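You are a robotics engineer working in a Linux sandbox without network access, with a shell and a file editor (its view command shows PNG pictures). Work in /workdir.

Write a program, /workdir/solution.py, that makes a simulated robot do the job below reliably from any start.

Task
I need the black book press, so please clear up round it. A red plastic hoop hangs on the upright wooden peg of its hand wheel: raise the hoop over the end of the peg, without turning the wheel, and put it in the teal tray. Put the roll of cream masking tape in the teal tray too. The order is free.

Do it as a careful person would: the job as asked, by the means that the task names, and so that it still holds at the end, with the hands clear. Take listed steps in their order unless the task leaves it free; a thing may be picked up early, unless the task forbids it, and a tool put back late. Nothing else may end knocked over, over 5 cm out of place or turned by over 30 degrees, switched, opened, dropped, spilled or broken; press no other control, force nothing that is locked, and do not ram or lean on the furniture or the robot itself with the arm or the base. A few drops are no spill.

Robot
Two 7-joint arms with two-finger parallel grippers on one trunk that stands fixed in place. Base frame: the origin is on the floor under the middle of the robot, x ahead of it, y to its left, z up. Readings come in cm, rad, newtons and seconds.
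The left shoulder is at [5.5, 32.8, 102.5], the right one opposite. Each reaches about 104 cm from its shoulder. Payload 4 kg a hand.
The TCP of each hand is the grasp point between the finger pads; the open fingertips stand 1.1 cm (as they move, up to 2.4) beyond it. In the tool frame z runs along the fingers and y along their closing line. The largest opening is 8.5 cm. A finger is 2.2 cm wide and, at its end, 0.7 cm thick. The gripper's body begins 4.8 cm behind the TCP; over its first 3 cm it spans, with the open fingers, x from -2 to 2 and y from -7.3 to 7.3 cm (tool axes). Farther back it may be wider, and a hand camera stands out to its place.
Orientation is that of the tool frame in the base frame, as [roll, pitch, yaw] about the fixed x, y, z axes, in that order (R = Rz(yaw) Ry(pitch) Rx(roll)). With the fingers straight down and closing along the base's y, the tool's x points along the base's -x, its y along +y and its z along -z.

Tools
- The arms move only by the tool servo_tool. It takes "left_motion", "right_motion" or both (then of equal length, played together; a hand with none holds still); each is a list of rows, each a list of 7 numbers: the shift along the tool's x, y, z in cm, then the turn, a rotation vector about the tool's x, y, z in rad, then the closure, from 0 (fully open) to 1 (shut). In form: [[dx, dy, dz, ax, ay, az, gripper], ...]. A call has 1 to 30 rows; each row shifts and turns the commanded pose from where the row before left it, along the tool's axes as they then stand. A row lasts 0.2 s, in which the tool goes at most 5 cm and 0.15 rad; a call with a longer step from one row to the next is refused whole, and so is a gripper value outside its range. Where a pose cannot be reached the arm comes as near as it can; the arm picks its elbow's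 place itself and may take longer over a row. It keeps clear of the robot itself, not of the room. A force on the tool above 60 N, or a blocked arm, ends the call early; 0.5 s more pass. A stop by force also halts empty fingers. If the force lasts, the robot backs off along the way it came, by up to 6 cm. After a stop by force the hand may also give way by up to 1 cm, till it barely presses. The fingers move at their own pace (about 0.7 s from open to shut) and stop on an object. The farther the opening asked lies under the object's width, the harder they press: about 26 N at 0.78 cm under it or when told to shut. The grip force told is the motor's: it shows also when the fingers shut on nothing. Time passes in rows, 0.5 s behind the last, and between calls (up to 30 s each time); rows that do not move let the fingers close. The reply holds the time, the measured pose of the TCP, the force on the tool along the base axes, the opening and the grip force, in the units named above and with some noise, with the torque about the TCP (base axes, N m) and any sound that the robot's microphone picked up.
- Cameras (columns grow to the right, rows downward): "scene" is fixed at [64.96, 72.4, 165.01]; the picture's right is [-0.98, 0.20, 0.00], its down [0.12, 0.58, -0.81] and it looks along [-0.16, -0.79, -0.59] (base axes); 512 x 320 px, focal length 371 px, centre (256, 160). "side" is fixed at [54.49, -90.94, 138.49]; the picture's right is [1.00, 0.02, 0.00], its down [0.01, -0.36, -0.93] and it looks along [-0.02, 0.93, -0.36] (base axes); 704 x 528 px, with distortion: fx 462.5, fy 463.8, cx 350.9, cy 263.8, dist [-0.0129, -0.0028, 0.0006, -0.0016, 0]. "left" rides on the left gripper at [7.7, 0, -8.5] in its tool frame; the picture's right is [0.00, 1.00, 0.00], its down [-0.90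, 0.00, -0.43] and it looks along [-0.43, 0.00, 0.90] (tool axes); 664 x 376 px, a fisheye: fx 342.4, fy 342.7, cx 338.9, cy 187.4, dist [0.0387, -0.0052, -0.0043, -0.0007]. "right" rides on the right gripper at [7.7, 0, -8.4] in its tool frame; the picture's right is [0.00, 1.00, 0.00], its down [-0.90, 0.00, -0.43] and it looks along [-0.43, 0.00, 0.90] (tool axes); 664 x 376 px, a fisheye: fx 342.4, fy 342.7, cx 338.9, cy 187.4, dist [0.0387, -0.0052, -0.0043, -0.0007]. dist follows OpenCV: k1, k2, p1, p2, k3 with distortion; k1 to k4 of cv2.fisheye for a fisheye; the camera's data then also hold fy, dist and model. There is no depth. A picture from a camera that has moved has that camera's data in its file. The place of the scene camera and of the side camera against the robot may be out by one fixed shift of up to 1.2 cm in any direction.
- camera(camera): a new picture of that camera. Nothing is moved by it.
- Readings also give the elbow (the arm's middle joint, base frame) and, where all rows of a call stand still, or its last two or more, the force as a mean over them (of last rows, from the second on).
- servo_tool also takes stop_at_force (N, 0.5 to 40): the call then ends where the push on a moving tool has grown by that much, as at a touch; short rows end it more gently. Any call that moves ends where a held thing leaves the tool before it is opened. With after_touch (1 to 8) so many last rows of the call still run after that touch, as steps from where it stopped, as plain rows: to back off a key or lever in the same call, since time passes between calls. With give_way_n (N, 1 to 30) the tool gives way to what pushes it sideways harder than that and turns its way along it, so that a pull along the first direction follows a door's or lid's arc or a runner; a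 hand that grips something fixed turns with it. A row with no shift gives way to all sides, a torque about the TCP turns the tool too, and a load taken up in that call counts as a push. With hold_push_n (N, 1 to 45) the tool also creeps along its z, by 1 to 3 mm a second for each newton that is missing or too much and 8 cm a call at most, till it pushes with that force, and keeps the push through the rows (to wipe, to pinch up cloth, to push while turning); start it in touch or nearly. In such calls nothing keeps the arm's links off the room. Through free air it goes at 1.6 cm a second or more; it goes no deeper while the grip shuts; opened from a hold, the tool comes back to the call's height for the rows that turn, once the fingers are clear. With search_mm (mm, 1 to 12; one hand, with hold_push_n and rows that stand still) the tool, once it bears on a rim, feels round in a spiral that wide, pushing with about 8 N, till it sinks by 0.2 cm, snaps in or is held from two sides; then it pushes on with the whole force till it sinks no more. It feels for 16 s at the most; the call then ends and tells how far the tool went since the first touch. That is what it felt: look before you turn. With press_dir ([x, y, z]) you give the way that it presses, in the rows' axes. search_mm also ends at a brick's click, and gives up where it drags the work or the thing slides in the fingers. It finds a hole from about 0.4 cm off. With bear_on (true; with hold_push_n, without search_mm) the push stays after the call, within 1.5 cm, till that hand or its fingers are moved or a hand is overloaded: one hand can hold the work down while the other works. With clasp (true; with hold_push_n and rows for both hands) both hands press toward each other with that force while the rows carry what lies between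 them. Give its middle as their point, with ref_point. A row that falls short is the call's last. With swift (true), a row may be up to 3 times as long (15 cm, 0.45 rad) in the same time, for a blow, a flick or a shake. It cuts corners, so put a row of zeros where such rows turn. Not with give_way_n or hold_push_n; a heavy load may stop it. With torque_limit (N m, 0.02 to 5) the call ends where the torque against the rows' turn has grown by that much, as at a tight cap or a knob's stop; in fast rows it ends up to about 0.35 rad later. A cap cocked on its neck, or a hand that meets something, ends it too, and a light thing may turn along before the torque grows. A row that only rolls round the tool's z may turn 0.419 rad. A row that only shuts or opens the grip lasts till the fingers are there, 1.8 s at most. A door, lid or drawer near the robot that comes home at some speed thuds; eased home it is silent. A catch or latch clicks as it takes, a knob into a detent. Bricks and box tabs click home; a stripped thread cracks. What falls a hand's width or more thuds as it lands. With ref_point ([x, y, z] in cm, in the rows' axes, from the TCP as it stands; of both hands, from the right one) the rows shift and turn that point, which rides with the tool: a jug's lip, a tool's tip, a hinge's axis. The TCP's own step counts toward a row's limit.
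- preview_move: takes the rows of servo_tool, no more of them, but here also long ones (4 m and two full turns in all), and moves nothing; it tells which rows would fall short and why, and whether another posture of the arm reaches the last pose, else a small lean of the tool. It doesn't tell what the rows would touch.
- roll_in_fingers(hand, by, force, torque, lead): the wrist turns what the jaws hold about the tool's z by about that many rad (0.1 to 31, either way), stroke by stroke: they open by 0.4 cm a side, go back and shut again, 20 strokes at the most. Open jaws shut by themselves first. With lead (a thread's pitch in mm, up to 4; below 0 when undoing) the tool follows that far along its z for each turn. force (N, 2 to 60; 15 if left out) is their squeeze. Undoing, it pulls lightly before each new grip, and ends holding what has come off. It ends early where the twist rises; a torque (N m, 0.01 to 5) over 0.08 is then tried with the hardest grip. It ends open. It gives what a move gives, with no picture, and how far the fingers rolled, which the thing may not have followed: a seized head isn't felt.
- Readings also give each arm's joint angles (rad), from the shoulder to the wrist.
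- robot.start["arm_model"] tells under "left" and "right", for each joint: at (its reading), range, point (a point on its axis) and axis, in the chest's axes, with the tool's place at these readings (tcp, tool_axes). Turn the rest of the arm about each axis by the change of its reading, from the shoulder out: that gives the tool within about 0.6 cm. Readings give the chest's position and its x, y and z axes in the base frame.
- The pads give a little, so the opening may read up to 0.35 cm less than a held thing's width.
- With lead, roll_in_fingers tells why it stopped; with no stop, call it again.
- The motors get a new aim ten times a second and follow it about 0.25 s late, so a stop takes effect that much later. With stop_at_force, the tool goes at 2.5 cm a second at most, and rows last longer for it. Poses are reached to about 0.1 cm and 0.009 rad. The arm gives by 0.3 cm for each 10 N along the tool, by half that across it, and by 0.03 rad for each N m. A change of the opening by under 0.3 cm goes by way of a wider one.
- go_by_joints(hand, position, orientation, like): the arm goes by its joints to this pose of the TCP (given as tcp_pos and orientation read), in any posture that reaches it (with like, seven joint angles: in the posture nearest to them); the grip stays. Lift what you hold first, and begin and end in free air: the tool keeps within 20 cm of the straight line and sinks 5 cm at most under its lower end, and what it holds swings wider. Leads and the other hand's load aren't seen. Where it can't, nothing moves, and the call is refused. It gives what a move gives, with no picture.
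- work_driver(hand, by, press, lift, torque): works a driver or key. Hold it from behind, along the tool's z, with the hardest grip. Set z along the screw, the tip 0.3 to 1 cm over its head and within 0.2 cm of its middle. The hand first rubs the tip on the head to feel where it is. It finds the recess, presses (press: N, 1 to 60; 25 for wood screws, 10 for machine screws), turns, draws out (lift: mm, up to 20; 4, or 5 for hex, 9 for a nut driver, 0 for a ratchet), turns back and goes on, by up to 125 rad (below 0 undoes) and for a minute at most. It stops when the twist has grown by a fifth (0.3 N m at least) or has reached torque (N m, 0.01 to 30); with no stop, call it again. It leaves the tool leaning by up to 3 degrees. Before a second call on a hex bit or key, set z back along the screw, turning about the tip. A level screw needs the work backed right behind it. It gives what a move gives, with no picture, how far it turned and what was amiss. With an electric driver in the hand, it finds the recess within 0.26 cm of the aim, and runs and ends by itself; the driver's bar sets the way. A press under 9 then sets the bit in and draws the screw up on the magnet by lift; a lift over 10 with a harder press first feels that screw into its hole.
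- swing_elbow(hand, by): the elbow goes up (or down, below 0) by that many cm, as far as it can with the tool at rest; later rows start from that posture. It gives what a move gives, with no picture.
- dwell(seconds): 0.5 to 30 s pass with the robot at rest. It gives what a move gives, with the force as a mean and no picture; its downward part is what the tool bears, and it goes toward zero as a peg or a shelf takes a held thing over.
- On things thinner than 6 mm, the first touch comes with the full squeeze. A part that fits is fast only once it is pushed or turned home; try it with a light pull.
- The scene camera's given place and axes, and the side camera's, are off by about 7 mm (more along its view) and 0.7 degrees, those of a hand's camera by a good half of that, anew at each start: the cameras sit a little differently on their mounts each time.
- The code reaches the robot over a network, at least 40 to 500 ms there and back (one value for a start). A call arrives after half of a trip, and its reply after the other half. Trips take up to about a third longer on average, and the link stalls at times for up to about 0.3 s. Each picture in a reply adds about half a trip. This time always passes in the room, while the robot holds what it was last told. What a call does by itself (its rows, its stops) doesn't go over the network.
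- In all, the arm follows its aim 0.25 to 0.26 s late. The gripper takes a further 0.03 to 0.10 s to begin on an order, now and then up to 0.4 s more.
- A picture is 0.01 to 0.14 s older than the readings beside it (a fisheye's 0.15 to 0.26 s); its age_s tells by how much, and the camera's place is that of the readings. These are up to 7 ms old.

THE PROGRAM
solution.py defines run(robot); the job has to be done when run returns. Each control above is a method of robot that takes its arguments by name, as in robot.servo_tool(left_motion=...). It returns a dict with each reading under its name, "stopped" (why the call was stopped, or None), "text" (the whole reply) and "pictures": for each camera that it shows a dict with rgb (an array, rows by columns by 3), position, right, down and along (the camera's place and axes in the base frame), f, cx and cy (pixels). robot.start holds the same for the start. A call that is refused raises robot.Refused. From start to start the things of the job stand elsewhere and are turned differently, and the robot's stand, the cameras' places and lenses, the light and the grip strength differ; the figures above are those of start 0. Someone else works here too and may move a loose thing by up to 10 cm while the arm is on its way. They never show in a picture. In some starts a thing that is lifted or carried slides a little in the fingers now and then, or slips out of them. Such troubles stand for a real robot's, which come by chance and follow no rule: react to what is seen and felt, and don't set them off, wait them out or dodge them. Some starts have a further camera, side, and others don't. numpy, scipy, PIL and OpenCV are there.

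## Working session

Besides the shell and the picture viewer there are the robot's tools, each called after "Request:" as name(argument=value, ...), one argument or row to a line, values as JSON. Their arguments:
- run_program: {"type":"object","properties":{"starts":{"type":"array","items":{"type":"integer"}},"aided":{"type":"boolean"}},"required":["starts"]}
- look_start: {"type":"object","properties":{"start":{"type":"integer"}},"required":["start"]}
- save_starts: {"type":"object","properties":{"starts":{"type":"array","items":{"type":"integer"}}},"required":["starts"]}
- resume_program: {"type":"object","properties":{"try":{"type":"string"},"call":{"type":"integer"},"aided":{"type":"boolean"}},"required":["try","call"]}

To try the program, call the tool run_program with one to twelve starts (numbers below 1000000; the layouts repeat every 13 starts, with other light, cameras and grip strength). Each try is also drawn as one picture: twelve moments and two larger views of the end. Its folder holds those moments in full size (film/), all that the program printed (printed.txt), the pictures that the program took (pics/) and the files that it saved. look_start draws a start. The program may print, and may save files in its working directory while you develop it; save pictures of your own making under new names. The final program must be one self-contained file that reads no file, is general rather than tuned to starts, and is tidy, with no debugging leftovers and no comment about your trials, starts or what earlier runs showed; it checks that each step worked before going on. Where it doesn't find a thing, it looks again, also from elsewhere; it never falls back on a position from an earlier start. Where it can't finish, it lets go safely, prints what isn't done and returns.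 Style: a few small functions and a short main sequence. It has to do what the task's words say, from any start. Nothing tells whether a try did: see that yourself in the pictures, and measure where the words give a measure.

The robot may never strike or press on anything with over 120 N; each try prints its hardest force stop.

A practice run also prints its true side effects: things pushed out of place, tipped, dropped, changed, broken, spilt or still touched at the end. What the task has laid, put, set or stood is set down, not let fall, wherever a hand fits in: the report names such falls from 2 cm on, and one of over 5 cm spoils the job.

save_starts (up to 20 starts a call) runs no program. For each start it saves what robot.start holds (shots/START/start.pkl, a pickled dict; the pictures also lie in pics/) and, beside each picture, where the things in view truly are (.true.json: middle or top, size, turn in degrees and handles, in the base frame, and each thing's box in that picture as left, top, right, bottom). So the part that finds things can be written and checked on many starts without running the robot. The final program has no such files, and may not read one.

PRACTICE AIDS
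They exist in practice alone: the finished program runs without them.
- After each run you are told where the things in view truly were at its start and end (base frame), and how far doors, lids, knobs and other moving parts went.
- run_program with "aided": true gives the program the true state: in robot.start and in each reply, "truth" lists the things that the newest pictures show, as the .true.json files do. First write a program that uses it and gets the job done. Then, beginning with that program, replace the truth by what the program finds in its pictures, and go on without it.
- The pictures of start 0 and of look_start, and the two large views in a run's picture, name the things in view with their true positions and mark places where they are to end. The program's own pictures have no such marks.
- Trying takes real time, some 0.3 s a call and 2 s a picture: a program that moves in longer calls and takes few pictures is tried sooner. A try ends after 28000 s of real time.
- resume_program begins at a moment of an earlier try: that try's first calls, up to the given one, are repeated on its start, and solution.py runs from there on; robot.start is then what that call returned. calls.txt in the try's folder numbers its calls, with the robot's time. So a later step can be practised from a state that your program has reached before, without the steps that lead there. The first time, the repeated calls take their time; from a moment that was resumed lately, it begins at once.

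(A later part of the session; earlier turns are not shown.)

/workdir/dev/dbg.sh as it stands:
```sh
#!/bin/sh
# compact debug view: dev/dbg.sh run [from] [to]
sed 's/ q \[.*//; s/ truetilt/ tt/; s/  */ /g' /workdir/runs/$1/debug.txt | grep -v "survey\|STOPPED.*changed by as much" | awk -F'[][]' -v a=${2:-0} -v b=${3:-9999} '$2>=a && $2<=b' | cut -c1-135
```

Request:
run_program(
  starts=[26,27,28,29,31,33,34,36,38],
  aided=true,
)

```text
start 26: the program ran to its end; ended at 223 s after 96 calls; force stops 0; side effects: none; picture: runs/010_start26/film.png
truly, at the start (base frame, cm): plastic hoop middle [69.6, -3.0, 111.2], turned 90.0 degrees; finished tray top [59.3, -28.9, 86.4], turned 71.0 degrees; masking tape roll middle [59.7, 15.0, 87.0], turned 70.0 degrees; binding wire middle [53.8, 28.2, 86.5], turned -90.0 degrees; binding wire middle [57.3, 28.2, 86.5], turned -90.0 degrees; finished tray middle [59.3, -28.9, 87.7], turned 71.0 degrees; song page block middle [55.3, 47.2, 86.2], turned -90.0 degrees; leather bookmark middle [53.8, -52.8, 86.1], turned -90.0 degrees; leather bookmark middle [59.3, -52.8, 86.1], turned -90.0 degrees; glued journal middle [57.3, -8.8, 86.7], turned -90.0 degrees; sketch page block middle [55.3, 64.2, 86.2], turned -90.0 degrees
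truly, at the end (base frame, cm): plastic hoop middle [57.6, -33.3, 87.0], turned 19.0 degrees; finished tray top [59.3, -28.9, 86.4], turned 71.0 degrees; masking tape roll middle [60.8, -24.6, 87.4], turned 55.0 degrees; song page block middle [55.3, 47.2, 86.2], turned -90.0 degrees; leather bookmark middle [53.8, -52.8, 86.1], turned -90.0 degrees; binding wire middle [53.8, 28.2, 86.5], turned -90.0 degrees; hot foil stamper lever middle [82.4, -47.0, 116.9], turned to -0.0 degrees (shut 0.0, open 70.0); finished tray middle [59.3, -28.9, 87.7], turned 71.0 degrees; leather bookmark middle [59.3, -52.8, 86.1], turned -90.0 degrees; binding wire middle [57.3, 28.2, 86.5], turned -90.0 degrees; wire closer lever middle [85.1, 45.0, 114.8], turned to -0.0 degrees (shut 0.0, open 60.0); sketch page block middle [55.3, 64.2, 86.2], turned -90.0 degrees; hot foil stamper ram middle [79.3, -47.0, 95.3], slid to 0.0 (shut 0.0, open 3.4); wire closer ram middle [82.3, 45.0, 95.9], slid to 0.0 (shut 0.0, open 3.2)
truly, parts that move: wire closer lever turns from 0 (shut) to 60 (open) degrees: -0 at the start, -0 to -0 on the way, -0 at the end; wire closer ram slides from 0 (shut) to 32 (open) mm: 0 at the start, 0 to 0 on the way, 0 at the end; hot foil stamper lever turns from 0 (shut) to 70 (open) degrees: -0 at the start, -0 to -0 on the way, -0 at the end; hot foil stamper ram slides from 0 (shut) to 34 (open) mm: 0 at the start, 0 to 0 on the way, 0 at the end; book press crank wheel turns from 0 (shut) to 1080 (open) degrees: 0 at the start, 0 to 0 on the way, 0 at the end; book press platen slides from 0 (shut) to 59 (open) mm: 0 at the start, 0 to 0 on the way, 0 at the end; book press rubber pad slides from 0 (shut) to 12 (open) mm: -0 at the start, -0 to -0 on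 the way, -0 at the end
[61] Looking again: the fingers did not get hold of the tape roll.

start 27: the program ran to its end; ended at 244 s after 96 calls; force stops 0; side effects: none; picture: runs/010_start27/film.png
truly, at the start (base frame, cm): plastic hoop middle [74.6, -18.0, 111.2], turned 90.0 degrees; finished tray top [63.6, -19.3, 86.4], turned 79.0 degrees; masking tape roll middle [59.0, 16.7, 87.0], turned -6.0 degrees; binding wire middle [58.8, 38.1, 86.5], turned -90.0 degrees; leather bookmark middle [58.8, -42.9, 86.1], turned -90.0 degrees; binding wire middle [62.3, 38.1, 86.5], turned -90.0 degrees; leather bookmark middle [64.3, -42.9, 86.1], turned -90.0 degrees; finished tray middle [63.6, -19.3, 87.7], turned 79.0 degrees; song page block middle [60.3, 57.1, 86.2], turned -90.0 degrees
truly, at the end (base frame, cm): plastic hoop middle [62.7, -23.9, 87.0], turned 24.0 degrees; finished tray top [63.6, -19.3, 86.4], turned 79.0 degrees; masking tape roll middle [64.6, -14.9, 87.4], turned 9.0 degrees; leather bookmark middle [58.8, -42.9, 86.1], turned -90.0 degrees; binding wire middle [58.8, 38.1, 86.5], turned -90.0 degrees; binding wire middle [62.3, 38.1, 86.5], turned -90.0 degrees; leather bookmark middle [64.3, -42.9, 86.1], turned -90.0 degrees; song page block middle [60.3, 57.1, 86.2], turned -90.0 degrees; finished tray middle [63.6, -19.3, 87.7], turned 79.0 degrees
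truly, parts that move: wire closer lever turns from 0 (shut) to 60 (open) degrees: -0 at the start, -0 to -0 on the way, -0 at the end; wire closer ram slides from 0 (shut) to 32 (open) mm: 0 at the start, 0 to 0 on the way, 0 at the end; book press crank wheel turns from 0 (shut) to 1080 (open) degrees: 0 at the start, 0 to 0 on the way, 0 at the end; book press platen slides from 0 (shut) to 59 (open) mm: 0 at the start, 0 to 0 on the way, 0 at the end; book press rubber pad slides from 0 (shut) to 12 (open) mm: -0 at the start, -0 to -0 on the way, -0 at the end; card stock cupboard door turns from 0 (shut) to 110 (open) degrees: 0 at the start, 0 to 0 on the way, 0 at the end
[61] Looking again: the fingers did not get hold of the tape roll.

start 28: the program ran to its end; ended at 256 s after 78 calls; force stops 0; side effects: none; picture: runs/010_start28/film.png
truly, at the start (base frame, cm): plastic hoop middle [74.6, -3.0, 111.2], turned 90.0 degrees; finished tray top [63.0, -11.1, 86.4], turned 90.0 degrees; masking tape roll middle [84.8, 29.7, 87.0], turned -28.0 degrees; leather bookmark middle [58.8, -32.1, 86.1], turned -90.0 degrees; binding wire middle [58.8, 48.9, 86.5], turned -90.0 degrees; leather bookmark middle [64.3, -32.1, 86.1], turned -90.0 degrees; binding wire middle [62.3, 48.9, 86.5], turned -90.0 degrees; glued journal middle [62.3, 11.9, 86.7], turned -90.0 degrees; finished tray middle [63.0, -11.1, 87.7], turned 90.0 degrees
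truly, at the end (base frame, cm): plastic hoop middle [63.0, -15.8, 87.0], turned 38.0 degrees; finished tray top [63.0, -11.1, 86.4], turned 90.0 degrees; masking tape roll middle [63.1, -6.6, 87.4], turned -41.0 degrees; binding wire middle [58.8, 48.9, 86.5], turned -90.0 degrees; leather bookmark middle [58.8, -32.1, 86.1], turned -90.0 degrees; binding wire middle [62.3, 48.9, 86.5], turned -90.0 degrees; leather bookmark middle [64.3, -32.1, 86.1], turned -90.0 degrees; hot foil stamper lever middle [87.4, -47.0, 116.9], turned to -0.0 degrees (shut 0.0, open 70.0)
truly, parts that move: hot foil stamper lever turns from 0 (shut) to 70 (open) degrees: -0 at the start, -0 to -0 on the way, -0 at the end; book press crank wheel turns from 0 (shut) to 1080 (open) degrees: 0 at the start, 0 to 0 on the way, 0 at the end; wire closer lever turns from 0 (shut) to 60 (open) degrees: -0 at the start, -0 to -0 on the way, -0 at the end; book press platen slides from 0 (shut) to 59 (open) mm: 0 at the start, 0 to 0 on the way, 0 at the end; book press rubber pad slides from 0 (shut) to 12 (open) mm: -0 at the start, -0 to -0 on the way, -0 at the end; hot foil stamper ram slides from 0 (shut) to 34 (open) mm: 0 at the start, 0 to 0 on the way, 0 at the end; wire closer ram slides from 0 (shut) to 32 (open) mm: 0 at the start, 0 to 0 on the way, 0 at the end

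start 29: the program ran to its end; ended at 211 s after 77 calls; force stops 0; side effects: none; picture: runs/010_start29/film.png
truly, at the start (base frame, cm): plastic hoop middle [69.6, -8.0, 111.2], turned 90.0 degrees; finished tray top [59.5, -21.1, 86.4], turned 123.0 degrees; masking tape roll middle [72.1, 12.6, 87.0], turned 116.0 degrees; binding wire middle [53.8, 37.1, 86.5], turned -90.0 degrees; leather bookmark middle [53.8, -43.9, 86.1], turned -90.0 degrees; binding wire middle [57.3, 37.1, 86.5], turned -90.0 degrees; leather bookmark middle [59.3, -43.9, 86.1], turned -90.0 degrees; finished tray middle [59.5, -21.1, 87.7], turned 123.0 degrees; song page block middle [55.3, 56.1, 86.2], turned -90.0 degrees
truly, at the end (base frame, cm): plastic hoop middle [61.8, -25.0, 87.0], turned 81.0 degrees; finished tray top [59.4, -21.1, 86.4], turned 122.0 degrees; masking tape roll middle [56.7, -17.2, 87.4], turned -157.0 degrees; binding wire middle [53.8, 37.1, 86.5], turned -90.0 degrees; leather bookmark middle [53.8, -43.9, 86.1], turned -90.0 degrees; binding wire middle [57.3, 37.1, 86.5], turned -90.0 degrees; leather bookmark middle [59.3, -43.9, 86.1], turned -90.0 degrees; song page block middle [55.3, 56.1, 86.2], turned -90.0 degrees; hot foil stamper lever middle [82.4, -52.0, 116.9], turned to -0.0 degrees (shut 0.0, open 70.0); wire closer lever middle [85.1, 40.0, 114.8], turned to -0.0 degrees (shut 0.0, open 60.0); finished tray middle [59.4, -21.1, 87.7], turned 122.0 degrees; hot foil stamper ram middle [79.3, -52.0, 95.3], slid to 0.0 (shut 0.0, open 3.4); wire closer ram middle [82.3, 40.0, 95.9], slid to 0.0 (shut 0.0, open 3.2)
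truly, parts that move: wire closer lever turns from 0 (shut) to 60 (open) degrees: -0 at the start, -0 to -0 on the way, -0 at the end; wire closer ram slides from 0 (shut) to 32 (open) mm: 0 at the start, 0 to 0 on the way, 0 at the end; hot foil stamper lever turns from 0 (shut) to 70 (open) degrees: -0 at the start, -0 to -0 on the way, -0 at the end; hot foil stamper ram slides from 0 (shut) to 34 (open) mm: 0 at the start, 0 to 0 on the way, 0 at the end; book press crank wheel turns from 0 (shut) to 1080 (open) degrees: 0 at the start, 0 to 0 on the way, 0 at the end; book press platen slides from 0 (shut) to 59 (open) mm: 0 at the start, 0 to 0 on the way, 0 at the end; book press rubber pad slides from 0 (shut) to 12 (open) mm: -0 at the start, -0 to -0 on the way, -0 at the end

start 31: the program ran to its end; ended at 188 s after 77 calls; force stops 0; side effects: none; picture: runs/010_start31/film.png
truly, at the start (base frame, cm): plastic hoop middle [74.6, -8.0, 111.2], turned 90.0 degrees; finished tray top [61.9, -16.2, 86.4], turned 94.0 degrees; masking tape roll middle [66.4, 20.4, 87.0], turned 160.0 degrees; leather bookmark middle [58.8, -37.7, 86.1], turned -90.0 degrees; binding wire middle [58.8, 43.3, 86.5], turned -90.0 degrees; binding wire middle [62.3, 43.3, 86.5], turned -90.0 degrees; leather bookmark middle [64.3, -37.7, 86.1], turned -90.0 degrees; finished tray middle [61.9, -16.2, 87.7], turned 94.0 degrees
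truly, at the end (base frame, cm): plastic hoop middle [62.1, -20.6, 87.0], turned 34.0 degrees; finished tray top [61.9, -16.2, 86.4], turned 93.0 degrees; masking tape roll middle [61.7, -11.6, 87.4], turned -164.0 degrees; binding wire middle [58.8, 43.3, 86.5], turned -90.0 degrees; leather bookmark middle [58.8, -37.7, 86.1], turned -90.0 degrees; binding wire middle [62.3, 43.3, 86.5], turned -90.0 degrees; leather bookmark middle [64.3, -37.7, 86.1], turned -90.0 degrees; song page block middle [60.3, 62.3, 86.2], turned -90.0 degrees; hot foil stamper lever middle [87.4, -52.0, 116.9], turned to -0.0 degrees (shut 0.0, open 70.0)
truly, parts that move: hot foil stamper lever turns from 0 (shut) to 70 (open) degrees: -0 at the start, -0 to -0 on the way, -0 at the end; wire closer lever turns from 0 (shut) to 60 (open) degrees: -0 at the start, -0 to -0 on the way, -0 at the end; book press crank wheel turns from 0 (shut) to 1080 (open) degrees: 0 at the start, 0 to 0 on the way, 0 at the end; book press platen slides from 0 (shut) to 59 (open) mm: 0 at the start, 0 to 0 on the way, 0 at the end; book press rubber pad slides from 0 (shut) to 12 (open) mm: -0 at the start, -0 to -0 on the way, -0 at the end; hot foil stamper ram slides from 0 (shut) to 34 (open) mm: 0 at the start, 0 to 0 on the way, 0 at the end; wire closer ram slides from 0 (shut) to 32 (open) mm: 0 at the start, 0 to 0 on the way, 0 at the end

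start 33: the program ran to its end; ended at 239 s after 78 calls; force stops 0; side effects: none; picture: runs/010_start33/film.png
truly, at the start (base frame, cm): plastic hoop middle [74.6, -8.0, 111.2], turned 90.0 degrees; finished tray top [58.8, -34.5, 86.4], turned 98.0 degrees; masking tape roll middle [78.0, 24.3, 87.0], turned -100.0 degrees; finished tray middle [58.8, -34.5, 87.7], turned 98.0 degrees; binding wire middle [58.8, 24.4, 86.5], turned -90.0 degrees; song page block middle [60.3, 43.4, 86.2], turned -90.0 degrees; binding wire middle [62.3, 24.4, 86.5], turned -90.0 degrees; leather bookmark middle [58.8, -56.6, 86.1], turned -90.0 degrees; glued journal middle [62.3, -12.6, 86.7], turned -90.0 degrees; sketch page block middle [60.3, 60.4, 86.2], turned -90.0 degrees; leather bookmark middle [64.3, -56.6, 86.1], turned -90.0 degrees
truly, at the end (base frame, cm): plastic hoop middle [59.4, -39.1, 87.0], turned 20.0 degrees; finished tray top [58.8, -34.5, 86.4], turned 98.0 degrees; masking tape roll middle [58.3, -29.9, 87.4], turned -93.0 degrees; finished tray middle [58.8, -34.5, 87.7], turned 98.0 degrees; song page block middle [60.3, 43.4, 86.2], turned -90.0 degrees; leather bookmark middle [58.8, -56.6, 86.1], turned -90.0 degrees; binding wire middle [58.8, 24.4, 86.5], turned -90.0 degrees; sketch page block middle [60.3, 60.4, 86.2], turned -90.0 degrees; leather bookmark middle [64.3, -56.6, 86.1], turned -90.0 degrees; binding wire middle [62.3, 24.4, 86.5], turned -90.0 degrees; hot foil stamper lever middle [87.4, -52.0, 116.9], turned to -0.0 degrees (shut 0.0, open 70.0)
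truly, parts that move: hot foil stamper lever turns from 0 (shut) to 70 (open) degrees: -0 at the start, -0 to -0 on the way, -0 at the end; wire closer lever turns from 0 (shut) to 60 (open) degrees: -0 at the start, -0 to -0 on the way, -0 at the end; book press crank wheel turns from 0 (shut) to 1080 (open) degrees: 0 at the start, 0 to 0 on the way, 0 at the end; book press platen slides from 0 (shut) to 59 (open) mm: 0 at the start, 0 to 0 on the way, 0 at the end; book press rubber pad slides from 0 (shut) to 12 (open) mm: -0 at the start, -0 to -0 on the way, -0 at the end; hot foil stamper ram slides from 0 (shut) to 34 (open) mm: 0 at the start, 0 to 0 on the way, 0 at the end; wire closer ram slides from 0 (shut) to 32 (open) mm: 0 at the start, 0 to 0 on the way, 0 at the end; hot foil stamper power switch turns from -25 (shut) to 25 (open) degrees: -25 at the start, -25 to -25 on the way, -25 at the end

start 34: the program ran to its end; ended at 181 s after 78 calls; force stops 0; side effects: none; picture: runs/010_start34/film.png
truly, at the start (base frame, cm): plastic hoop middle [69.6, -3.0, 111.2], turned 90.0 degrees; finished tray top [56.4, -13.7, 86.4], turned 20.0 degrees; masking tape roll middle [70.7, 18.0, 87.0], turned 147.0 degrees; leather bookmark middle [53.8, -35.9, 86.1], turned -90.0 degrees; binding wire middle [53.8, 45.1, 86.5], turned -90.0 degrees; leather bookmark middle [59.3, -35.9, 86.1], turned -90.0 degrees; binding wire middle [57.3, 45.1, 86.5], turned -90.0 degrees; finished tray middle [56.4, -13.7, 87.7], turned 20.0 degrees; glued journal middle [57.3, 8.1, 86.7], turned -90.0 degrees; song page block middle [55.3, 64.1, 86.2], turned -90.0 degrees
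truly, at the end (base frame, cm): plastic hoop middle [52.0, -15.2, 87.0], turned -37.0 degrees; finished tray top [56.4, -13.7, 86.4], turned 20.0 degrees; masking tape roll middle [60.9, -11.8, 87.4], turned 156.0 degrees; binding wire middle [53.8, 45.1, 86.5], turned -90.0 degrees; leather bookmark middle [53.8, -35.9, 86.1], turned -90.0 degrees; binding wire middle [57.3, 45.1, 86.5], turned -90.0 degrees; leather bookmark middle [59.3, -35.9, 86.1], turned -90.0 degrees; hot foil stamper lever middle [82.4, -47.0, 116.9], turned to -0.0 degrees (shut 0.0, open 70.0); wire closer lever middle [85.1, 45.0, 114.8], turned to -0.0 degrees (shut 0.0, open 60.0); song page block middle [55.3, 64.1, 86.2], turned -90.0 degrees; hot foil stamper ram middle [79.3, -47.0, 95.3], slid to 0.0 (shut 0.0, open 3.4); wire closer ram middle [82.3, 45.0, 95.9], slid to 0.0 (shut 0.0, open 3.2); finished tray middle [56.4, -13.7, 87.7], turned 20.0 degrees
truly, parts that move: wire closer lever turns from 0 (shut) to 60 (open) degrees: -0 at the start, -0 to -0 on the way, -0 at the end; wire closer ram slides from 0 (shut) to 32 (open) mm: 0 at the start, 0 to 0 on the way, 0 at the end; hot foil stamper lever turns from 0 (shut) to 70 (open) degrees: -0 at the start, -0 to -0 on the way, -0 at the end; hot foil stamper ram slides from 0 (shut) to 34 (open) mm: 0 at the start, 0 to 0 on the way, 0 at the end; book press crank wheel turns from 0 (shut) to 1080 (open) degrees: 0 at the start, 0 to 0 on the way, 0 at the end; book press platen slides from 0 (shut) to 59 (open) mm: 0 at the start, 0 to 0 on the way, 0 at the end; book press rubber pad slides from 0 (shut) to 12 (open) mm: -0 at the start, -0 to -0 on the way, -0 at the end

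start 36: the program ran to its end; ended at 200 s after 77 calls; force stops 0; side effects: none; picture: runs/010_start36/film.png
truly, at the start (base frame, cm): plastic hoop middle [69.6, -3.0, 111.2], turned 90.0 degrees; finished tray top [53.1, -35.1, 86.4], turned 95.0 degrees; masking tape roll middle [69.5, 16.8, 87.0], turned -117.0 degrees; finished tray middle [53.1, -35.1, 87.7], turned 95.0 degrees; binding wire middle [53.8, 22.8, 86.5], turned -90.0 degrees; song page block middle [55.3, 41.8, 86.2], turned -90.0 degrees; binding wire middle [57.3, 22.8, 86.5], turned -90.0 degrees; glued journal middle [57.3, -14.2, 86.7], turned -90.0 degrees; leather bookmark middle [53.8, -58.2, 86.1], turned -90.0 degrees; sketch page block middle [55.3, 58.8, 86.2], turned -90.0 degrees; leather bookmark middle [59.3, -58.2, 86.1], turned -90.0 degrees
truly, at the end (base frame, cm): plastic hoop middle [53.5, -39.6, 87.0], turned 22.0 degrees; finished tray top [53.1, -35.1, 86.4], turned 95.0 degrees; masking tape roll middle [52.9, -30.2, 87.4], turned -90.0 degrees; finished tray middle [53.1, -35.1, 87.7], turned 95.0 degrees; song page block middle [55.3, 41.8, 86.2], turned -90.0 degrees; hot foil stamper lever middle [82.4, -47.0, 116.9], turned to -0.0 degrees (shut 0.0, open 70.0); leather bookmark middle [53.8, -58.2, 86.1], turned -90.0 degrees; sketch page block middle [55.3, 58.8, 86.2], turned -90.0 degrees; binding wire middle [53.8, 22.8, 86.5], turned -90.0 degrees; leather bookmark middle [59.3, -58.2, 86.1], turned -90.0 degrees; binding wire middle [57.3, 22.8, 86.5], turned -90.0 degrees; wire closer lever middle [85.1, 45.0, 114.8], turned to -0.0 degrees (shut 0.0, open 60.0); hot foil stamper ram middle [79.3, -47.0, 95.3],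 slid to 0.0 (shut 0.0, open 3.4); wire closer ram middle [82.3, 45.0, 95.9], slid to 0.0 (shut 0.0, open 3.2)
truly, parts that move: wire closer lever turns from 0 (shut) to 60 (open) degrees: -0 at the start, -0 to -0 on the way, -0 at the end; wire closer ram slides from 0 (shut) to 32 (open) mm: 0 at the start, 0 to 0 on the way, 0 at the end; hot foil stamper lever turns from 0 (shut) to 70 (open) degrees: -0 at the start, -0 to -0 on the way, -0 at the end; hot foil stamper ram slides from 0 (shut) to 34 (open) mm: 0 at the start, 0 to 0 on the way, 0 at the end; book press crank wheel turns from 0 (shut) to 1080 (open) degrees: 0 at the start, 0 to 0 on the way, 0 at the end; book press platen slides from 0 (shut) to 59 (open) mm: 0 at the start, 0 to 0 on the way, 0 at the end; book press rubber pad slides from 0 (shut) to 12 (open) mm: -0 at the start, -0 to -0 on the way, -0 at the end; hot foil stamper power switch turns from -25 (shut) to 25 (open) degrees: -25 at the start, -25 to -25 on the way, -25 at the end

start 38: the program ran to its end; ended at 392 s after 162 calls; force stops 0; side effects: none; picture: runs/010_start38/film.png
truly, at the start (base frame, cm): plastic hoop middle [74.6, -8.0, 111.2], turned 90.0 degrees; finished tray top [60.6, -17.2, 86.4], turned -149.0 degrees; masking tape roll middle [69.0, 51.4, 87.0], turned -6.0 degrees; leather bookmark middle [58.8, -34.4, 86.1], turned -90.0 degrees; binding wire middle [58.8, 46.6, 86.5], turned -90.0 degrees; leather bookmark middle [64.3, -34.4, 86.1], turned -90.0 degrees; finished tray middle [60.6, -17.2, 87.7], turned -149.0 degrees; binding wire middle [62.3, 46.6, 86.5], turned -90.0 degrees; glued journal middle [62.3, 9.6, 86.7], turned -90.0 degrees
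truly, at the end (base frame, cm): plastic hoop middle [64.3, -14.8, 87.0], turned 84.0 degrees; finished tray top [60.6, -17.2, 86.4], turned -149.0 degrees; masking tape roll middle [56.5, -19.8, 87.4], turned -79.0 degrees; binding wire middle [58.8, 46.6, 86.5], turned -90.0 degrees; leather bookmark middle [58.8, -34.4, 86.1], turned -90.0 degrees; binding wire middle [62.3, 46.6, 86.5], turned -90.0 degrees; leather bookmark middle [64.3, -34.4, 86.1], turned -90.0 degrees; hot foil stamper lever middle [87.4, -52.0, 116.9], turned to -0.0 degrees (shut 0.0, open 70.0); song page block middle [60.3, 65.6, 86.2], turned -90.0 degrees; finished tray middle [60.6, -17.2, 87.7], turned -149.0 degrees
truly, parts that move: hot foil stamper lever turns from 0 (shut) to 70 (open) degrees: -0 at the start, -0 to -0 on the way, -0 at the end; wire closer lever turns from 0 (shut) to 60 (open) degrees: -0 at the start, -0 to -0 on the way, -0 at the end; book press crank wheel turns from 0 (shut) to 1080 (open) degrees: 0 at the start, 0 to 0 on the way, 0 at the end; book press platen slides from 0 (shut) to 59 (open) mm: 0 at the start, 0 to 0 on the way, 0 at the end; book press rubber pad slides from 0 (shut) to 12 (open) mm: -0 at the start, -0 to -0 on the way, -0 at the end; hot foil stamper ram slides from 0 (shut) to 34 (open) mm: 0 at the start, 0 to 0 on the way, 0 at the end; wire closer ram slides from 0 (shut) to 32 (open) mm: 0 at the start, 0 to 0 on the way, 0 at the end; page punch ram slides from 0 (shut) to 27 (open) mm: 0 at the start, 0 to 0 on the way, 0 at the end
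[30] Looking again: the hoop is not where it was seen.
[47] Looking again: the hoop is not where it was seen.
[63] Looking again: the hoop is not where it was seen.
[106] Looking again: the hoop is not where it was seen.
[124] Looking again: the hoop is not where it was seen.
```

```bash
cd /workdir && dev/dbg.sh 010_start38; grep survey runs/010_start38/debug.txt | cut -c1-130; cat dev/lib.py; cat dev/mont.py
```

```text
[22] PLAN hoop 8.8 left tcp [ 72.81 -9.44 107.47] z [ 0.92 0.3 -0.25] x [ 0.34 -0.93 0.13] relay [60. 25.2] front 52.0
[25] see hoop: 0.78 at [ 74.91 -7.91 111.11] tilt 39 err [ 0.31 0.09 -0.09] tt 39
[28] creep left to [ 60.96 -13.25 110.72] short 0.07 gap 3.37
[29] creep left to [ 60.91 -13.25 111.67] short 0.08 gap 3.37
[30] PRINT Looking again: the hoop is not where it was seen.
[38] PLAN hoop 6.1 right tcp [ 72.67 -9.43 107.29] z [ 0.76 0.65 -0.04] x [ 0.64 -0.76 -0.1 ] relay [60. 25.2] front 52.0
[41] see hoop: 0.61 at [ 74.66 -7.77 111.3 ] tilt 39 err [0.06 0.23 0.1 ] tt 39
[44] creep right to [ 62.72 -17.81 107.79] short 0.08 gap 3.33
[45] creep right to [ 62.77 -17.74 108.81] short 0.11 gap 3.33
[47] PRINT Looking again: the hoop is not where it was seen.
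[55] PLAN hoop 7.3 left tcp [ 72.8 -9.34 107.5 ] z [ 0.92 0.3 -0.26] x [ 0.34 -0.93 0.12] relay [60. 25.2] front 52.0
[58] see hoop: 0.81 at [ 74.87 -7.98 111.15] tilt 39 err [ 0.27 0.02 -0.05] tt 39
[61] creep left to [ 60.7 -13.29 110.87] short 0.07 gap 3.26
[62] creep left to [ 60.71 -13.35 111.9 ] short 0.03 gap 3.26
[63] PRINT Looking again: the hoop is not where it was seen.
[71] PLAN tape roll 0.5 left tcp [66.56 53.29 88.73] z [ 0.12 0.13 -0.98] x [0.66 0.73 0.17] relay [60. 25.2] front 52.0
[74] see tape roll: 0.94 at [69.09 51.6 86.78] tilt 0 err [ 0.09 0.2 -0.22] tt 0
[76] creep left to [66.4 53.69 88.19] short 0.32 gap 2.85
[80] held tape roll: 0.70 at [ 56.24 -19.79 93.26] tilt 0 err [ 0.14 0.01 -0.24] tt 2
[80] gap 1.5 tips in ring [ 3.39 -0.16 -0.59] z [-0.01 -0.16 -0.99]
[80] see tray: 0.55 at [ 60.69 -17.24 85.66] tilt 0 err [ 0.09 -0.04 -0.29] tt 0
[82] creep left to [ 57.65 -16.54 89.64] short 0.07 gap 1.5
[84] creep left to [ 57.68 -16.57 86.67] short 2.36 gap 1.5
[86] creep left to [ 56.97 -16.19 93.96] short 0.05 gap 1.96
[87] creep left to [ 56.99 -16.21 97.77] short 0.04 gap 1.96
[96] PLAN hoop 8.7 right tcp [ 72.96 -9.5 107.47] z [ 0.83 0.48 -0.27] x [ 0.51 -0.85 0.07] relay [60. 25.2] front 52.0
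[100] see hoop: 0.82 at [ 74.71 -7.82 111.18] tilt 39 err [ 0.11 0.18 -0.02] tt 39
[103] creep right to [ 62.03 -15.63 111.06] short 0.06 gap 3.34
[104] creep right to [ 62.07 -15.67 112.09] short 0.04 gap 3.34
[106] PRINT Looking again: the hoop is not where it was seen.
[114] PLAN hoop 8.7 right tcp [ 72.98 -9.47 107.4 ] z [ 0.84 0.48 -0.27] x [ 0.51 -0.86 0.07] relay [60. 25.2] front 52.0
[118] see hoop: 0.83 at [ 74.72 -7.8 111.2 ] tilt 39 err [0.12 0.2 0. ] tt 39
[121] creep right to [ 62.02 -15.68 110.93] short 0.09 gap 3.36
[122] creep right to [ 62.1 -15.67 111.88] short 0.11 gap 3.36
[124] PRINT Looking again: the hoop is not where it was seen.
[132] PLAN hoop 1.7 right tcp [ 70.97 -8.1 109.49] z [ 0.63 -0.17 -0.76] x [ 0.05 0.98 -0.18] relay [60. 25.2] front 52.0
[135] see hoop: 0.86 at [ 74.55 -7.97 111.04] tilt 39 err [-0.05 0.03 -0.16] tt 39
[137] creep right to [ 71.1 -8.07 109.46] short 0.09 gap 2.76
[139] creep right to [ 71.67 -8.06 110.48] short 0.30 gap 1.47
[141] creep right to [ 71.54 -8. 122.92] short 0.09 gap 1.47
[144] held hoop: 0.75 at [ 63.87 -14.84 94.09] tilt 2 err [-0.23 0.06 -0.21] tt 2
[144] gap 1.47 tips in ring [ 3.42 0.17 -1.25] z [-0.02 0.17 -0.98]
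[144] see tray: 0.44 at [ 60.06 -18.29 85.09] tilt 0 err [-0.54 -1.09 -0.86] tt 0
[144] see tape roll: 0.71 at [ 56.42 -19.66 87.32] tilt 0 err [-0.08 0.14 -0.08] tt 0
[146] creep right to [ 60.71 -14.47 89.54] short 0.16 gap 1.47
[148] creep right to [ 60.7 -14.35 86.63] short 2.36 gap 1.47
[150] creep right to [ 60.64 -13.55 93.91] short 0.08 gap 1.91
[151] creep right to [ 60.64 -13.5 97.73] short 0.09 gap 1.91
[161] creep left to [ 45. 42. 120.] short 0.17 gap 8.54
[162] creep right to [ 45. -42. 120.] short 0.08 gap 8.51
[22] survey 4 tray: 1.00 at [ 60.35 -17.32  85.72] tilt 0 err [-0.25 -0.12 -0.23] truetilt 0
[22] survey 4 hoop: 1.00 at [ 74.55  -8.35 110.72] tilt 74 err [-0.05 -0.35 -0.48] truetilt 39
[22] survey 4 tape roll: 1.00 at [69.18 51.21 87.2 ] tilt 0 err [ 0.18 -0.19  0.2 ] truetilt 0
[38] survey 4 tray: 1.00 at [ 60.33 -17.25  85.75] tilt 0 err [-0.27 -0.05 -0.2 ] truetilt 0
[38] survey 4 hoop: 1.00 at [ 74.56  -8.26 110.74] tilt 74 err [-0.04 -0.26 -0.46] truetilt 39
[38] survey 4 tape roll: 1.00 at [69.26 51.18 87.25] tilt 0 err [ 0.26 -0.22  0.25] truetilt 0
[55] survey 4 tray: 1.00 at [ 60.34 -17.29  85.73] tilt 0 err [-0.26 -0.09 -0.22] truetilt 0
[55] survey 4 hoop: 1.00 at [ 74.56  -8.3  110.74] tilt 74 err [-0.04 -0.3  -0.46] truetilt 39
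[55] survey 4 tape roll: 1.00 at [69.26 51.18 87.18] tilt 0 err [ 0.26 -0.22  0.18] truetilt 0
[71] survey 4 tray: 1.00 at [ 60.35 -17.29  85.77] tilt 0 err [-0.25 -0.09 -0.18] truetilt 0
[71] survey 4 hoop: 1.00 at [ 74.52  -8.28 110.74] tilt 73 err [-0.08 -0.28 -0.46] truetilt 39
[71] survey 4 tape roll: 1.00 at [69.27 51.22 87.17] tilt 0 err [ 0.27 -0.18  0.17] truetilt 0
[96] survey 4 tray: 1.00 at [ 60.38 -17.27  85.76] tilt 0 err [-0.22 -0.07 -0.19] truetilt 0
[96] survey 4 hoop: 1.00 at [ 74.61  -8.23 110.7 ] tilt 74 err [ 0.01 -0.23 -0.5 ] truetilt 39
[96] survey 4 tape roll: 1.00 at [ 56.36 -19.83  87.48] tilt 0 err [-0.14 -0.03  0.08] truetilt 0
[114] survey 4 tray: 1.00 at [ 60.34 -17.28  85.75] tilt 0 err [-0.26 -0.08 -0.2 ] truetilt 0
[114] survey 4 hoop: 1.00 at [ 74.61  -8.21 110.65] tilt 74 err [ 0.01 -0.21 -0.55] truetilt 39
[114] survey 4 tape roll: 1.00 at [ 56.32 -19.84  87.48] tilt 0 err [-0.18 -0.04  0.08] truetilt 0
[132] survey 4 tray: 1.00 at [ 60.35 -17.32  85.73] tilt 0 err [-0.25 -0.12 -0.22] truetilt 0
[132] survey 4 hoop: 1.00 at [ 74.52  -8.01 110.96] tilt 39 err [-0.08 -0.01 -0.24] truetilt 39
[132] survey 4 tape roll: 1.00 at [ 56.34 -19.88  87.44] tilt 0 err [-0.16 -0.08  0.04] truetilt 0
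[160] survey 4 tray: 1.00 at [ 60.36 -17.27  85.75] tilt 0 err [-0.24 -0.07 -0.2 ] truetilt 0
[160] survey 4 hoop: 1.00 at [ 64.06 -14.84  86.69] tilt 0 err [-0.24 -0.04 -0.31] truetilt 0
[160] survey 4 tape roll: 1.00 at [ 56.33 -19.84  87.47] tilt 0 err [-0.17 -0.04  0.07] truetilt 0
import sys,time,pickle; sys.path.insert(0,'/workdir/dev')
import numpy as np
from main import *
import main
from mont import mont
np.set_printoptions(suppress=True,precision=2,linewidth=200)
def tool(st,h): return make_pose(st[h+'_tcp_pos'],Rotation.from_euler('xyz',st[h+'_orientation']).as_rotvec())
def calib(pic,st,h):
    v=View(pic);T=tool(st,h); P,sup=fit(v,FINGERS,T,(1.0,.5,.25,.12,.08))
    return v.axes@(T[:3,3]-P[:3,3]),sup
class Run:
    def __init__(s,name):
        s.L=pickle.load(open(f'/workdir/runs/{name}/log.pkl','rb')); s.sh={}
        for l in s.L:
            for h,p in l['pictures'].items():
                if h in('left','right') and h not in s.sh: s.sh[h]=calib(p,l['state'],h)[0]
    def views(s,a,b):
        return [View(p,s.sh[h]) for l in s.L[a-1:b] for h,p in l['pictures'].items() if h in s.sh]
    def rgbs(s,calls):
        return [p['rgb'] for c in calls for h,p in s.L[c-1]['pictures'].items()]
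    def cams(s): return [i+1 for i,l in enumerate(s.L) if l['call']=='camera']
    def truth(s,c,name):
        for t in s.L[c-1]['state'].get('truth',[]):
            if name in t['name']: return t
    def hands(s):
        class R: start=s.L[0]['state']
        return [Hand(R,'left'),Hand(R,'right')]
def mappic(V,B):
    a,b=[np.nan_to_num(v.sample('rgb',v.project(at_height(CELLS,B.height)))) for v in V[2:4]]
    im=np.clip(np.where(CELLS[...,1:]>0,a,b)*150,0,255)
    im[B.to_clutter>0]*=[0.7,1.2,0.7]; im[B.to_machine<0]+=[90,0,90]
    im[::25]=im[::25]*.7+70; im[:,5::25]=im[:,5::25]*.7+70
    return np.clip(im,0,255).astype(np.uint8)[::-1,::-1]
import sys,numpy as np
from PIL import Image, ImageDraw
def mont(files,out,cols,scale=1.0,labels=None):
    ims=[Image.open(f).convert('RGB') if isinstance(f,str) else Image.fromarray(f) for f in files]
    w=int(max(i.width for i in ims)*scale);h=int(max(i.height for i in ims)*scale)
    rows=(len(ims)+cols-1)//cols
    M=Image.new('RGB',(w*cols,h*rows))
    for k,i in enumerate(ims):
        i=i.resize((int(i.width*scale),int(i.height*scale)),Image.LANCZOS)
        ImageDraw.Draw(i).text((3,3),str(labels[k] if labels else k),fill=(255,255,0))
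        M.paste(i,((k%cols)*w,(k//cols)*h))
    M.save(out)
if __name__=='__main__':
    mont(sys.argv[4:],sys.argv[1],int(sys.argv[2]),float(sys.argv[3]),[a[-30:] for a in sys.argv[4:]])
```

View /workdir/runs/010_start38/film.png

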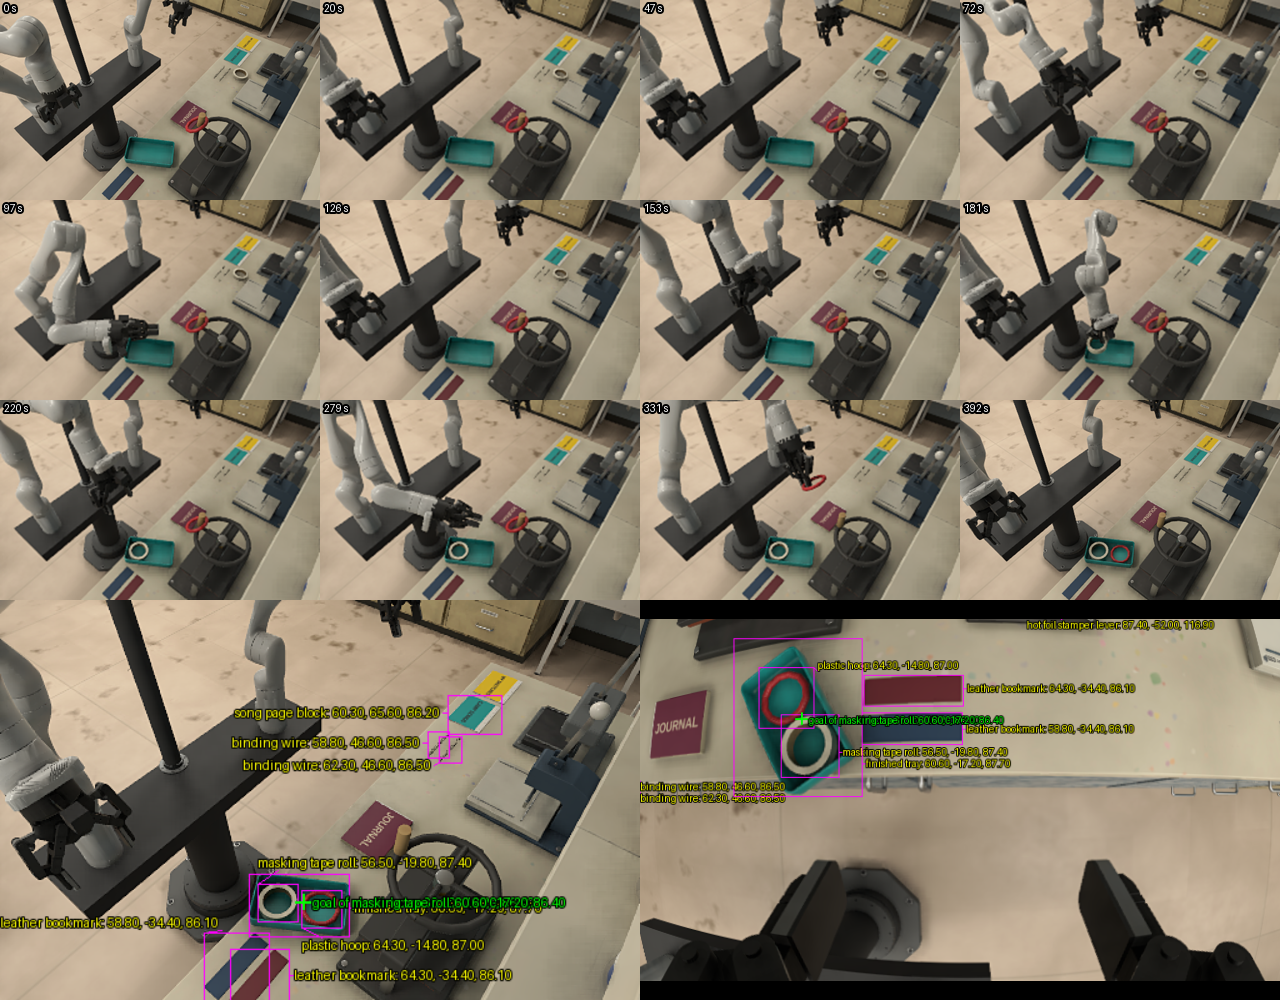

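```bash
cd /workdir && ls runs && grep -h "see tray" runs/009*/debug.txt runs/010*/debug.txt | sed 's/  */ /g' | cut -c1-100; echo; grep -h "survey.*hoop" runs/009*/debug.txt runs/010*/debug.txt | grep "truetilt 39" | sed 's/  */ /g' | cut -c1-100; nproc
```

```text
002_start0
003_start2
004_start0
004_start1
004_start11
004_start12
004_start3
004_start4
004_start9
005_start0
006_start12
006_start2
006_start9
007_start0
007_start5
008_start0
008_start5
008_start8
009_start17
009_start19
009_start24
009_start9
010_start26
010_start27
010_start28
010_start29
010_start31
010_start33
010_start34
010_start36
010_start38
[34] see tray: 0.77 at [ 63.71 -26.81 85.75] tilt 0 err [-0.19 -0.01 -0.2 ] truetilt 0
[100] see tray: 0.35 at [ 64.14 -26.92 85.53] tilt 0 err [ 0.24 -0.12 -0.42] truetilt 0
[34] see tray: 0.25 at [ 59.98 -28.24 85.46] tilt 0 err [ 0.38 0.46 -0.49] truetilt 0
[59] see tray: 0.32 at [ 60.98 -30.52 85.86] tilt 0 err [ 1.38 -1.82 -0.09] truetilt 0
[35] see tray: 0.66 at [ 72.28 -24.72 85.68] tilt 0 err [-0.02 -0.12 -0.27] truetilt 0
[85] see tray: 0.50 at [ 72.34 -24.84 85.86] tilt 0 err [-0.06 -0.24 -0.09] truetilt 0
[34] see tray: 0.60 at [ 78.35 -30.33 85.75] tilt 0 err [-0.15 -0.03 -0.2 ] truetilt 0
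[61] see tray: 0.52 at [ 78.3 -30.81 85.72] tilt 0 err [ 0.1 -0.21 -0.23] truetilt 0
[34] see tray: 0.70 at [ 59.39 -29.01 85.84] tilt 0 err [ 0.09 -0.11 -0.11] truetilt 0
[78] see tray: 0.65 at [ 59.07 -28.89 85.77] tilt 0 err [-0.23 0.01 -0.18] truetilt 0
[34] see tray: 0.64 at [ 63.64 -19.29 85.79] tilt 0 err [ 0.04 0.01 -0.16] truetilt 0
[78] see tray: 0.51 at [ 63.74 -19.39 85.79] tilt 0 err [ 0.14 -0.09 -0.16] truetilt 0
[34] see tray: 0.61 at [ 63.1 -11.03 85.71] tilt 0 err [ 0.1 0.07 -0.24] truetilt 0
[60] see tray: 0.25 at [ 63.23 -20.1 85.82] tilt 0 err [ 0.23 -9. -0.13] truetilt 0
[34] see tray: 0.68 at [ 59.6 -21.21 85.78] tilt 0 err [ 0.1 -0.11 -0.17] truetilt 0
[59] see tray: 0.51 at [ 59.45 -21.07 85.9 ] tilt 0 err [ 0.05 0.03 -0.05] truetilt 0
[34] see tray: 0.71 at [ 61.79 -16.17 85.9 ] tilt 0 err [-0.11 0.03 -0.05] truetilt 0
[59] see tray: 0.60 at [ 62. -16.34 85.73] tilt 0 err [ 0.1 -0.14 -0.22] truetilt 0
[34] see tray: 0.86 at [ 58.75 -34.56 85.77] tilt 0 err [-0.05 -0.06 -0.18] truetilt 0
[60] see tray: 0.55 at [ 58.9 -34.53 85.76] tilt 0 err [ 0.1 -0.03 -0.19] truetilt 0
[35] see tray: 0.28 at [ 55.36 -14.16 85.7 ] tilt 0 err [-1.04 -0.46 -0.25] truetilt 0
[60] see tray: 0.52 at [ 56.28 -13.28 85.98] tilt 0 err [-0.12 0.42 0.03] truetilt 0
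[34] see tray: 0.77 at [ 53.19 -35. 85.89] tilt 0 err [ 0.09 0.1 -0.06] truetilt 0
[59] see tray: 0.59 at [ 53.25 -35.05 85.86] tilt 0 err [ 0.15 0.05 -0.09] truetilt 0
[80] see tray: 0.55 at [ 60.69 -17.24 85.66] tilt 0 err [ 0.09 -0.04 -0.29] truetilt 0
[144] see tray: 0.44 at [ 60.06 -18.29 85.09] tilt 0 err [-0.54 -1.09 -0.86] truetilt 0

[22] survey 4 hoop: 1.00 at [ 69.53 -3.09 111.23] tilt 39 err [-0.07 -0.09 0.03] truetilt 39
[22] survey 4 hoop: 1.00 at [ 69.56 -3.05 111.34] tilt 39 err [-0.04 -0.05 0.14] truetilt 39
[22] survey 4 hoop: 1.00 at [ 69.53 -3.22 111.02] tilt 39 err [-0.07 -0.22 -0.18] truetilt 39
[22] survey 4 hoop: 1.00 at [ 74.76 -8.16 111.5 ] tilt 40 err [ 0.16 -0.16 0.3 ] truetilt 39
[22] survey 4 hoop: 1.00 at [ 69.73 -3.24 111.33] tilt 39 err [ 0.13 -0.24 0.13] truetilt 39
[22] survey 4 hoop: 1.00 at [ 74.6 -18.02 111.44] tilt 40 err [ 0. -0.02 0.24] truetilt 39
[22] survey 4 hoop: 1.00 at [ 74.72 -3.04 111.42] tilt 39 err [ 0.12 -0.04 0.22] truetilt 39
[22] survey 4 hoop: 1.00 at [ 69.58 -8.07 111.23] tilt 39 err [-0.02 -0.07 0.03] truetilt 39
[22] survey 4 hoop: 1.00 at [ 74.32 -7.87 111.14] tilt 39 err [-0.28 0.13 -0.06] truetilt 39
[22] survey 4 hoop: 1.00 at [ 74.71 -8.17 111.24] tilt 39 err [ 0.11 -0.17 0.04] truetilt 39
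[22] survey 4 hoop: 1.00 at [ 69.71 -3.14 111.48] tilt 40 err [ 0.11 -0.14 0.28] truetilt 39
[22] survey 4 hoop: 1.00 at [ 69.47 -2.99 111.37] tilt 39 err [-0.13 0.01 0.17] truetilt 39
[22] survey 4 hoop: 1.00 at [ 74.55 -8.35 110.72] tilt 74 err [-0.05 -0.35 -0.48] truetilt 39
[38] survey 4 hoop: 1.00 at [ 74.56 -8.26 110.74] tilt 74 err [-0.04 -0.26 -0.46] truetilt 39
[55] survey 4 hoop: 1.00 at [ 74.56 -8.3 110.74] tilt 74 err [-0.04 -0.3 -0.46] truetilt 39
[71] survey 4 hoop: 1.00 at [ 74.52 -8.28 110.74] tilt 73 err [-0.08 -0.28 -0.46] truetilt 39
[96] survey 4 hoop: 1.00 at [ 74.61 -8.23 110.7 ] tilt 74 err [ 0.01 -0.23 -0.5 ] truetilt 39
[114] survey 4 hoop: 1.00 at [ 74.61 -8.21 110.65] tilt 74 err [ 0.01 -0.21 -0.55] truetilt 39
[132] survey 4 hoop: 1.00 at [ 74.52 -8.01 110.96] tilt 39 err [-0.08 -0.01 -0.24] truetilt 39
2
```

```bash
cd /workdir && dev/dbg.sh 010_start26 50 100; echo; dev/dbg.sh 010_start27 50 75
```

```text
[50] PLAN tape roll 1.3 right tcp [56.86 14.78 88.98] z [-0. 0.17 -0.98] x [ 0. -0.98 -0.17] relay [54.4 5.2] front 47.2
[53] see tape roll: 0.98 at [59.53 15.15 87.05] tilt 0 err [-0.17 0.15 0.05] tt 0
[55] creep right to [56.13 14.9 88.46] short 0.10 gap 2.83
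[59] creep right to [56.16 14.04 93.51] short 0.09 gap 1.88
[60] creep right to [56.2 14.1 98.08] short 0.05 gap 1.88
[61] PRINT Looking again: the fingers did not get hold of the tape roll.
[69] PLAN tape roll 0.5 right tcp [54.82 5.85 88.83] z [-0. -0. -1.] x [ 0.74 -0.67 -0. ] relay [64.4 18.4] front 47.6
[72] see tape roll: 0.96 at [56.44 8.35 86.98] tilt 0 err [-0.06 -0.05 -0.02] tt 0
[74] creep right to [54.17 5.83 88.23] short 0.18 gap 2.78
[78] held tape roll: 0.65 at [ 60.42 -24.79 93.93] tilt 1 err [-0.08 0.01 -0.17] tt 0
[78] gap 0.99 tips in ring [ 3.35 0.02 -0.83] z [ 0. 0.02 -1. ]
[78] see tray: 0.65 at [ 59.07 -28.89 85.77] tilt 0 err [-0.23 0.01 -0.18] tt 0
[78] see hoop: 1.00 at [ 57.37 -33.22 86.93] tilt 0 err [-0.23 0.08 -0.07] tt 0
[80] creep right to [ 57.85 -26.44 89.54] short 0.06 gap 0.99
[82] creep right to [ 57.87 -26.45 86.98] short 1.90 gap 0.99
[84] creep right to [ 57.8 -26.33 93.89] short 0.07 gap 1.87
[85] creep right to [ 57.82 -26.39 98.08] short 0.03 gap 1.87
[95] creep left to [ 45. 42. 120.] short 0.09 gap 8.5
[96] creep right to [ 45. -42. 120.] short 0.11 gap 8.48

[50] PLAN tape roll 1.3 right tcp [56.31 18.33 88.73] z [ 0.09 0.15 -0.98] x [0.49 0.85 0.17] relay [77.2 6.8] front 52.4
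[53] see tape roll: 0.94 at [58.97 16.74 86.99] tilt 0 err [-0.03 0.04 -0.01] tt 0
[55] creep right to [55.91 18.23 88.39] short 0.12 gap 2.78
[59] creep right to [55.62 17.36 93.48] short 0.38 gap 1.88
[60] creep right to [55.39 17.55 98.05] short 0.11 gap 1.88
[61] PRINT Looking again: the fingers did not get hold of the tape roll.
[69] PLAN tape roll 2.2 left tcp [61.97 17.53 88.95] z [ 0.17 -0.3 -0.94] x [ 0.47 -0.81 0.34] relay [76.8 6.8] front 52.4
[72] see tape roll: 0.97 at [65.01 18.36 86.94] tilt 0 err [ 0.11 -0.14 -0.06] tt 0
[74] creep left to [61.8 17.13 88.43] short 0.25 gap 2.85
```

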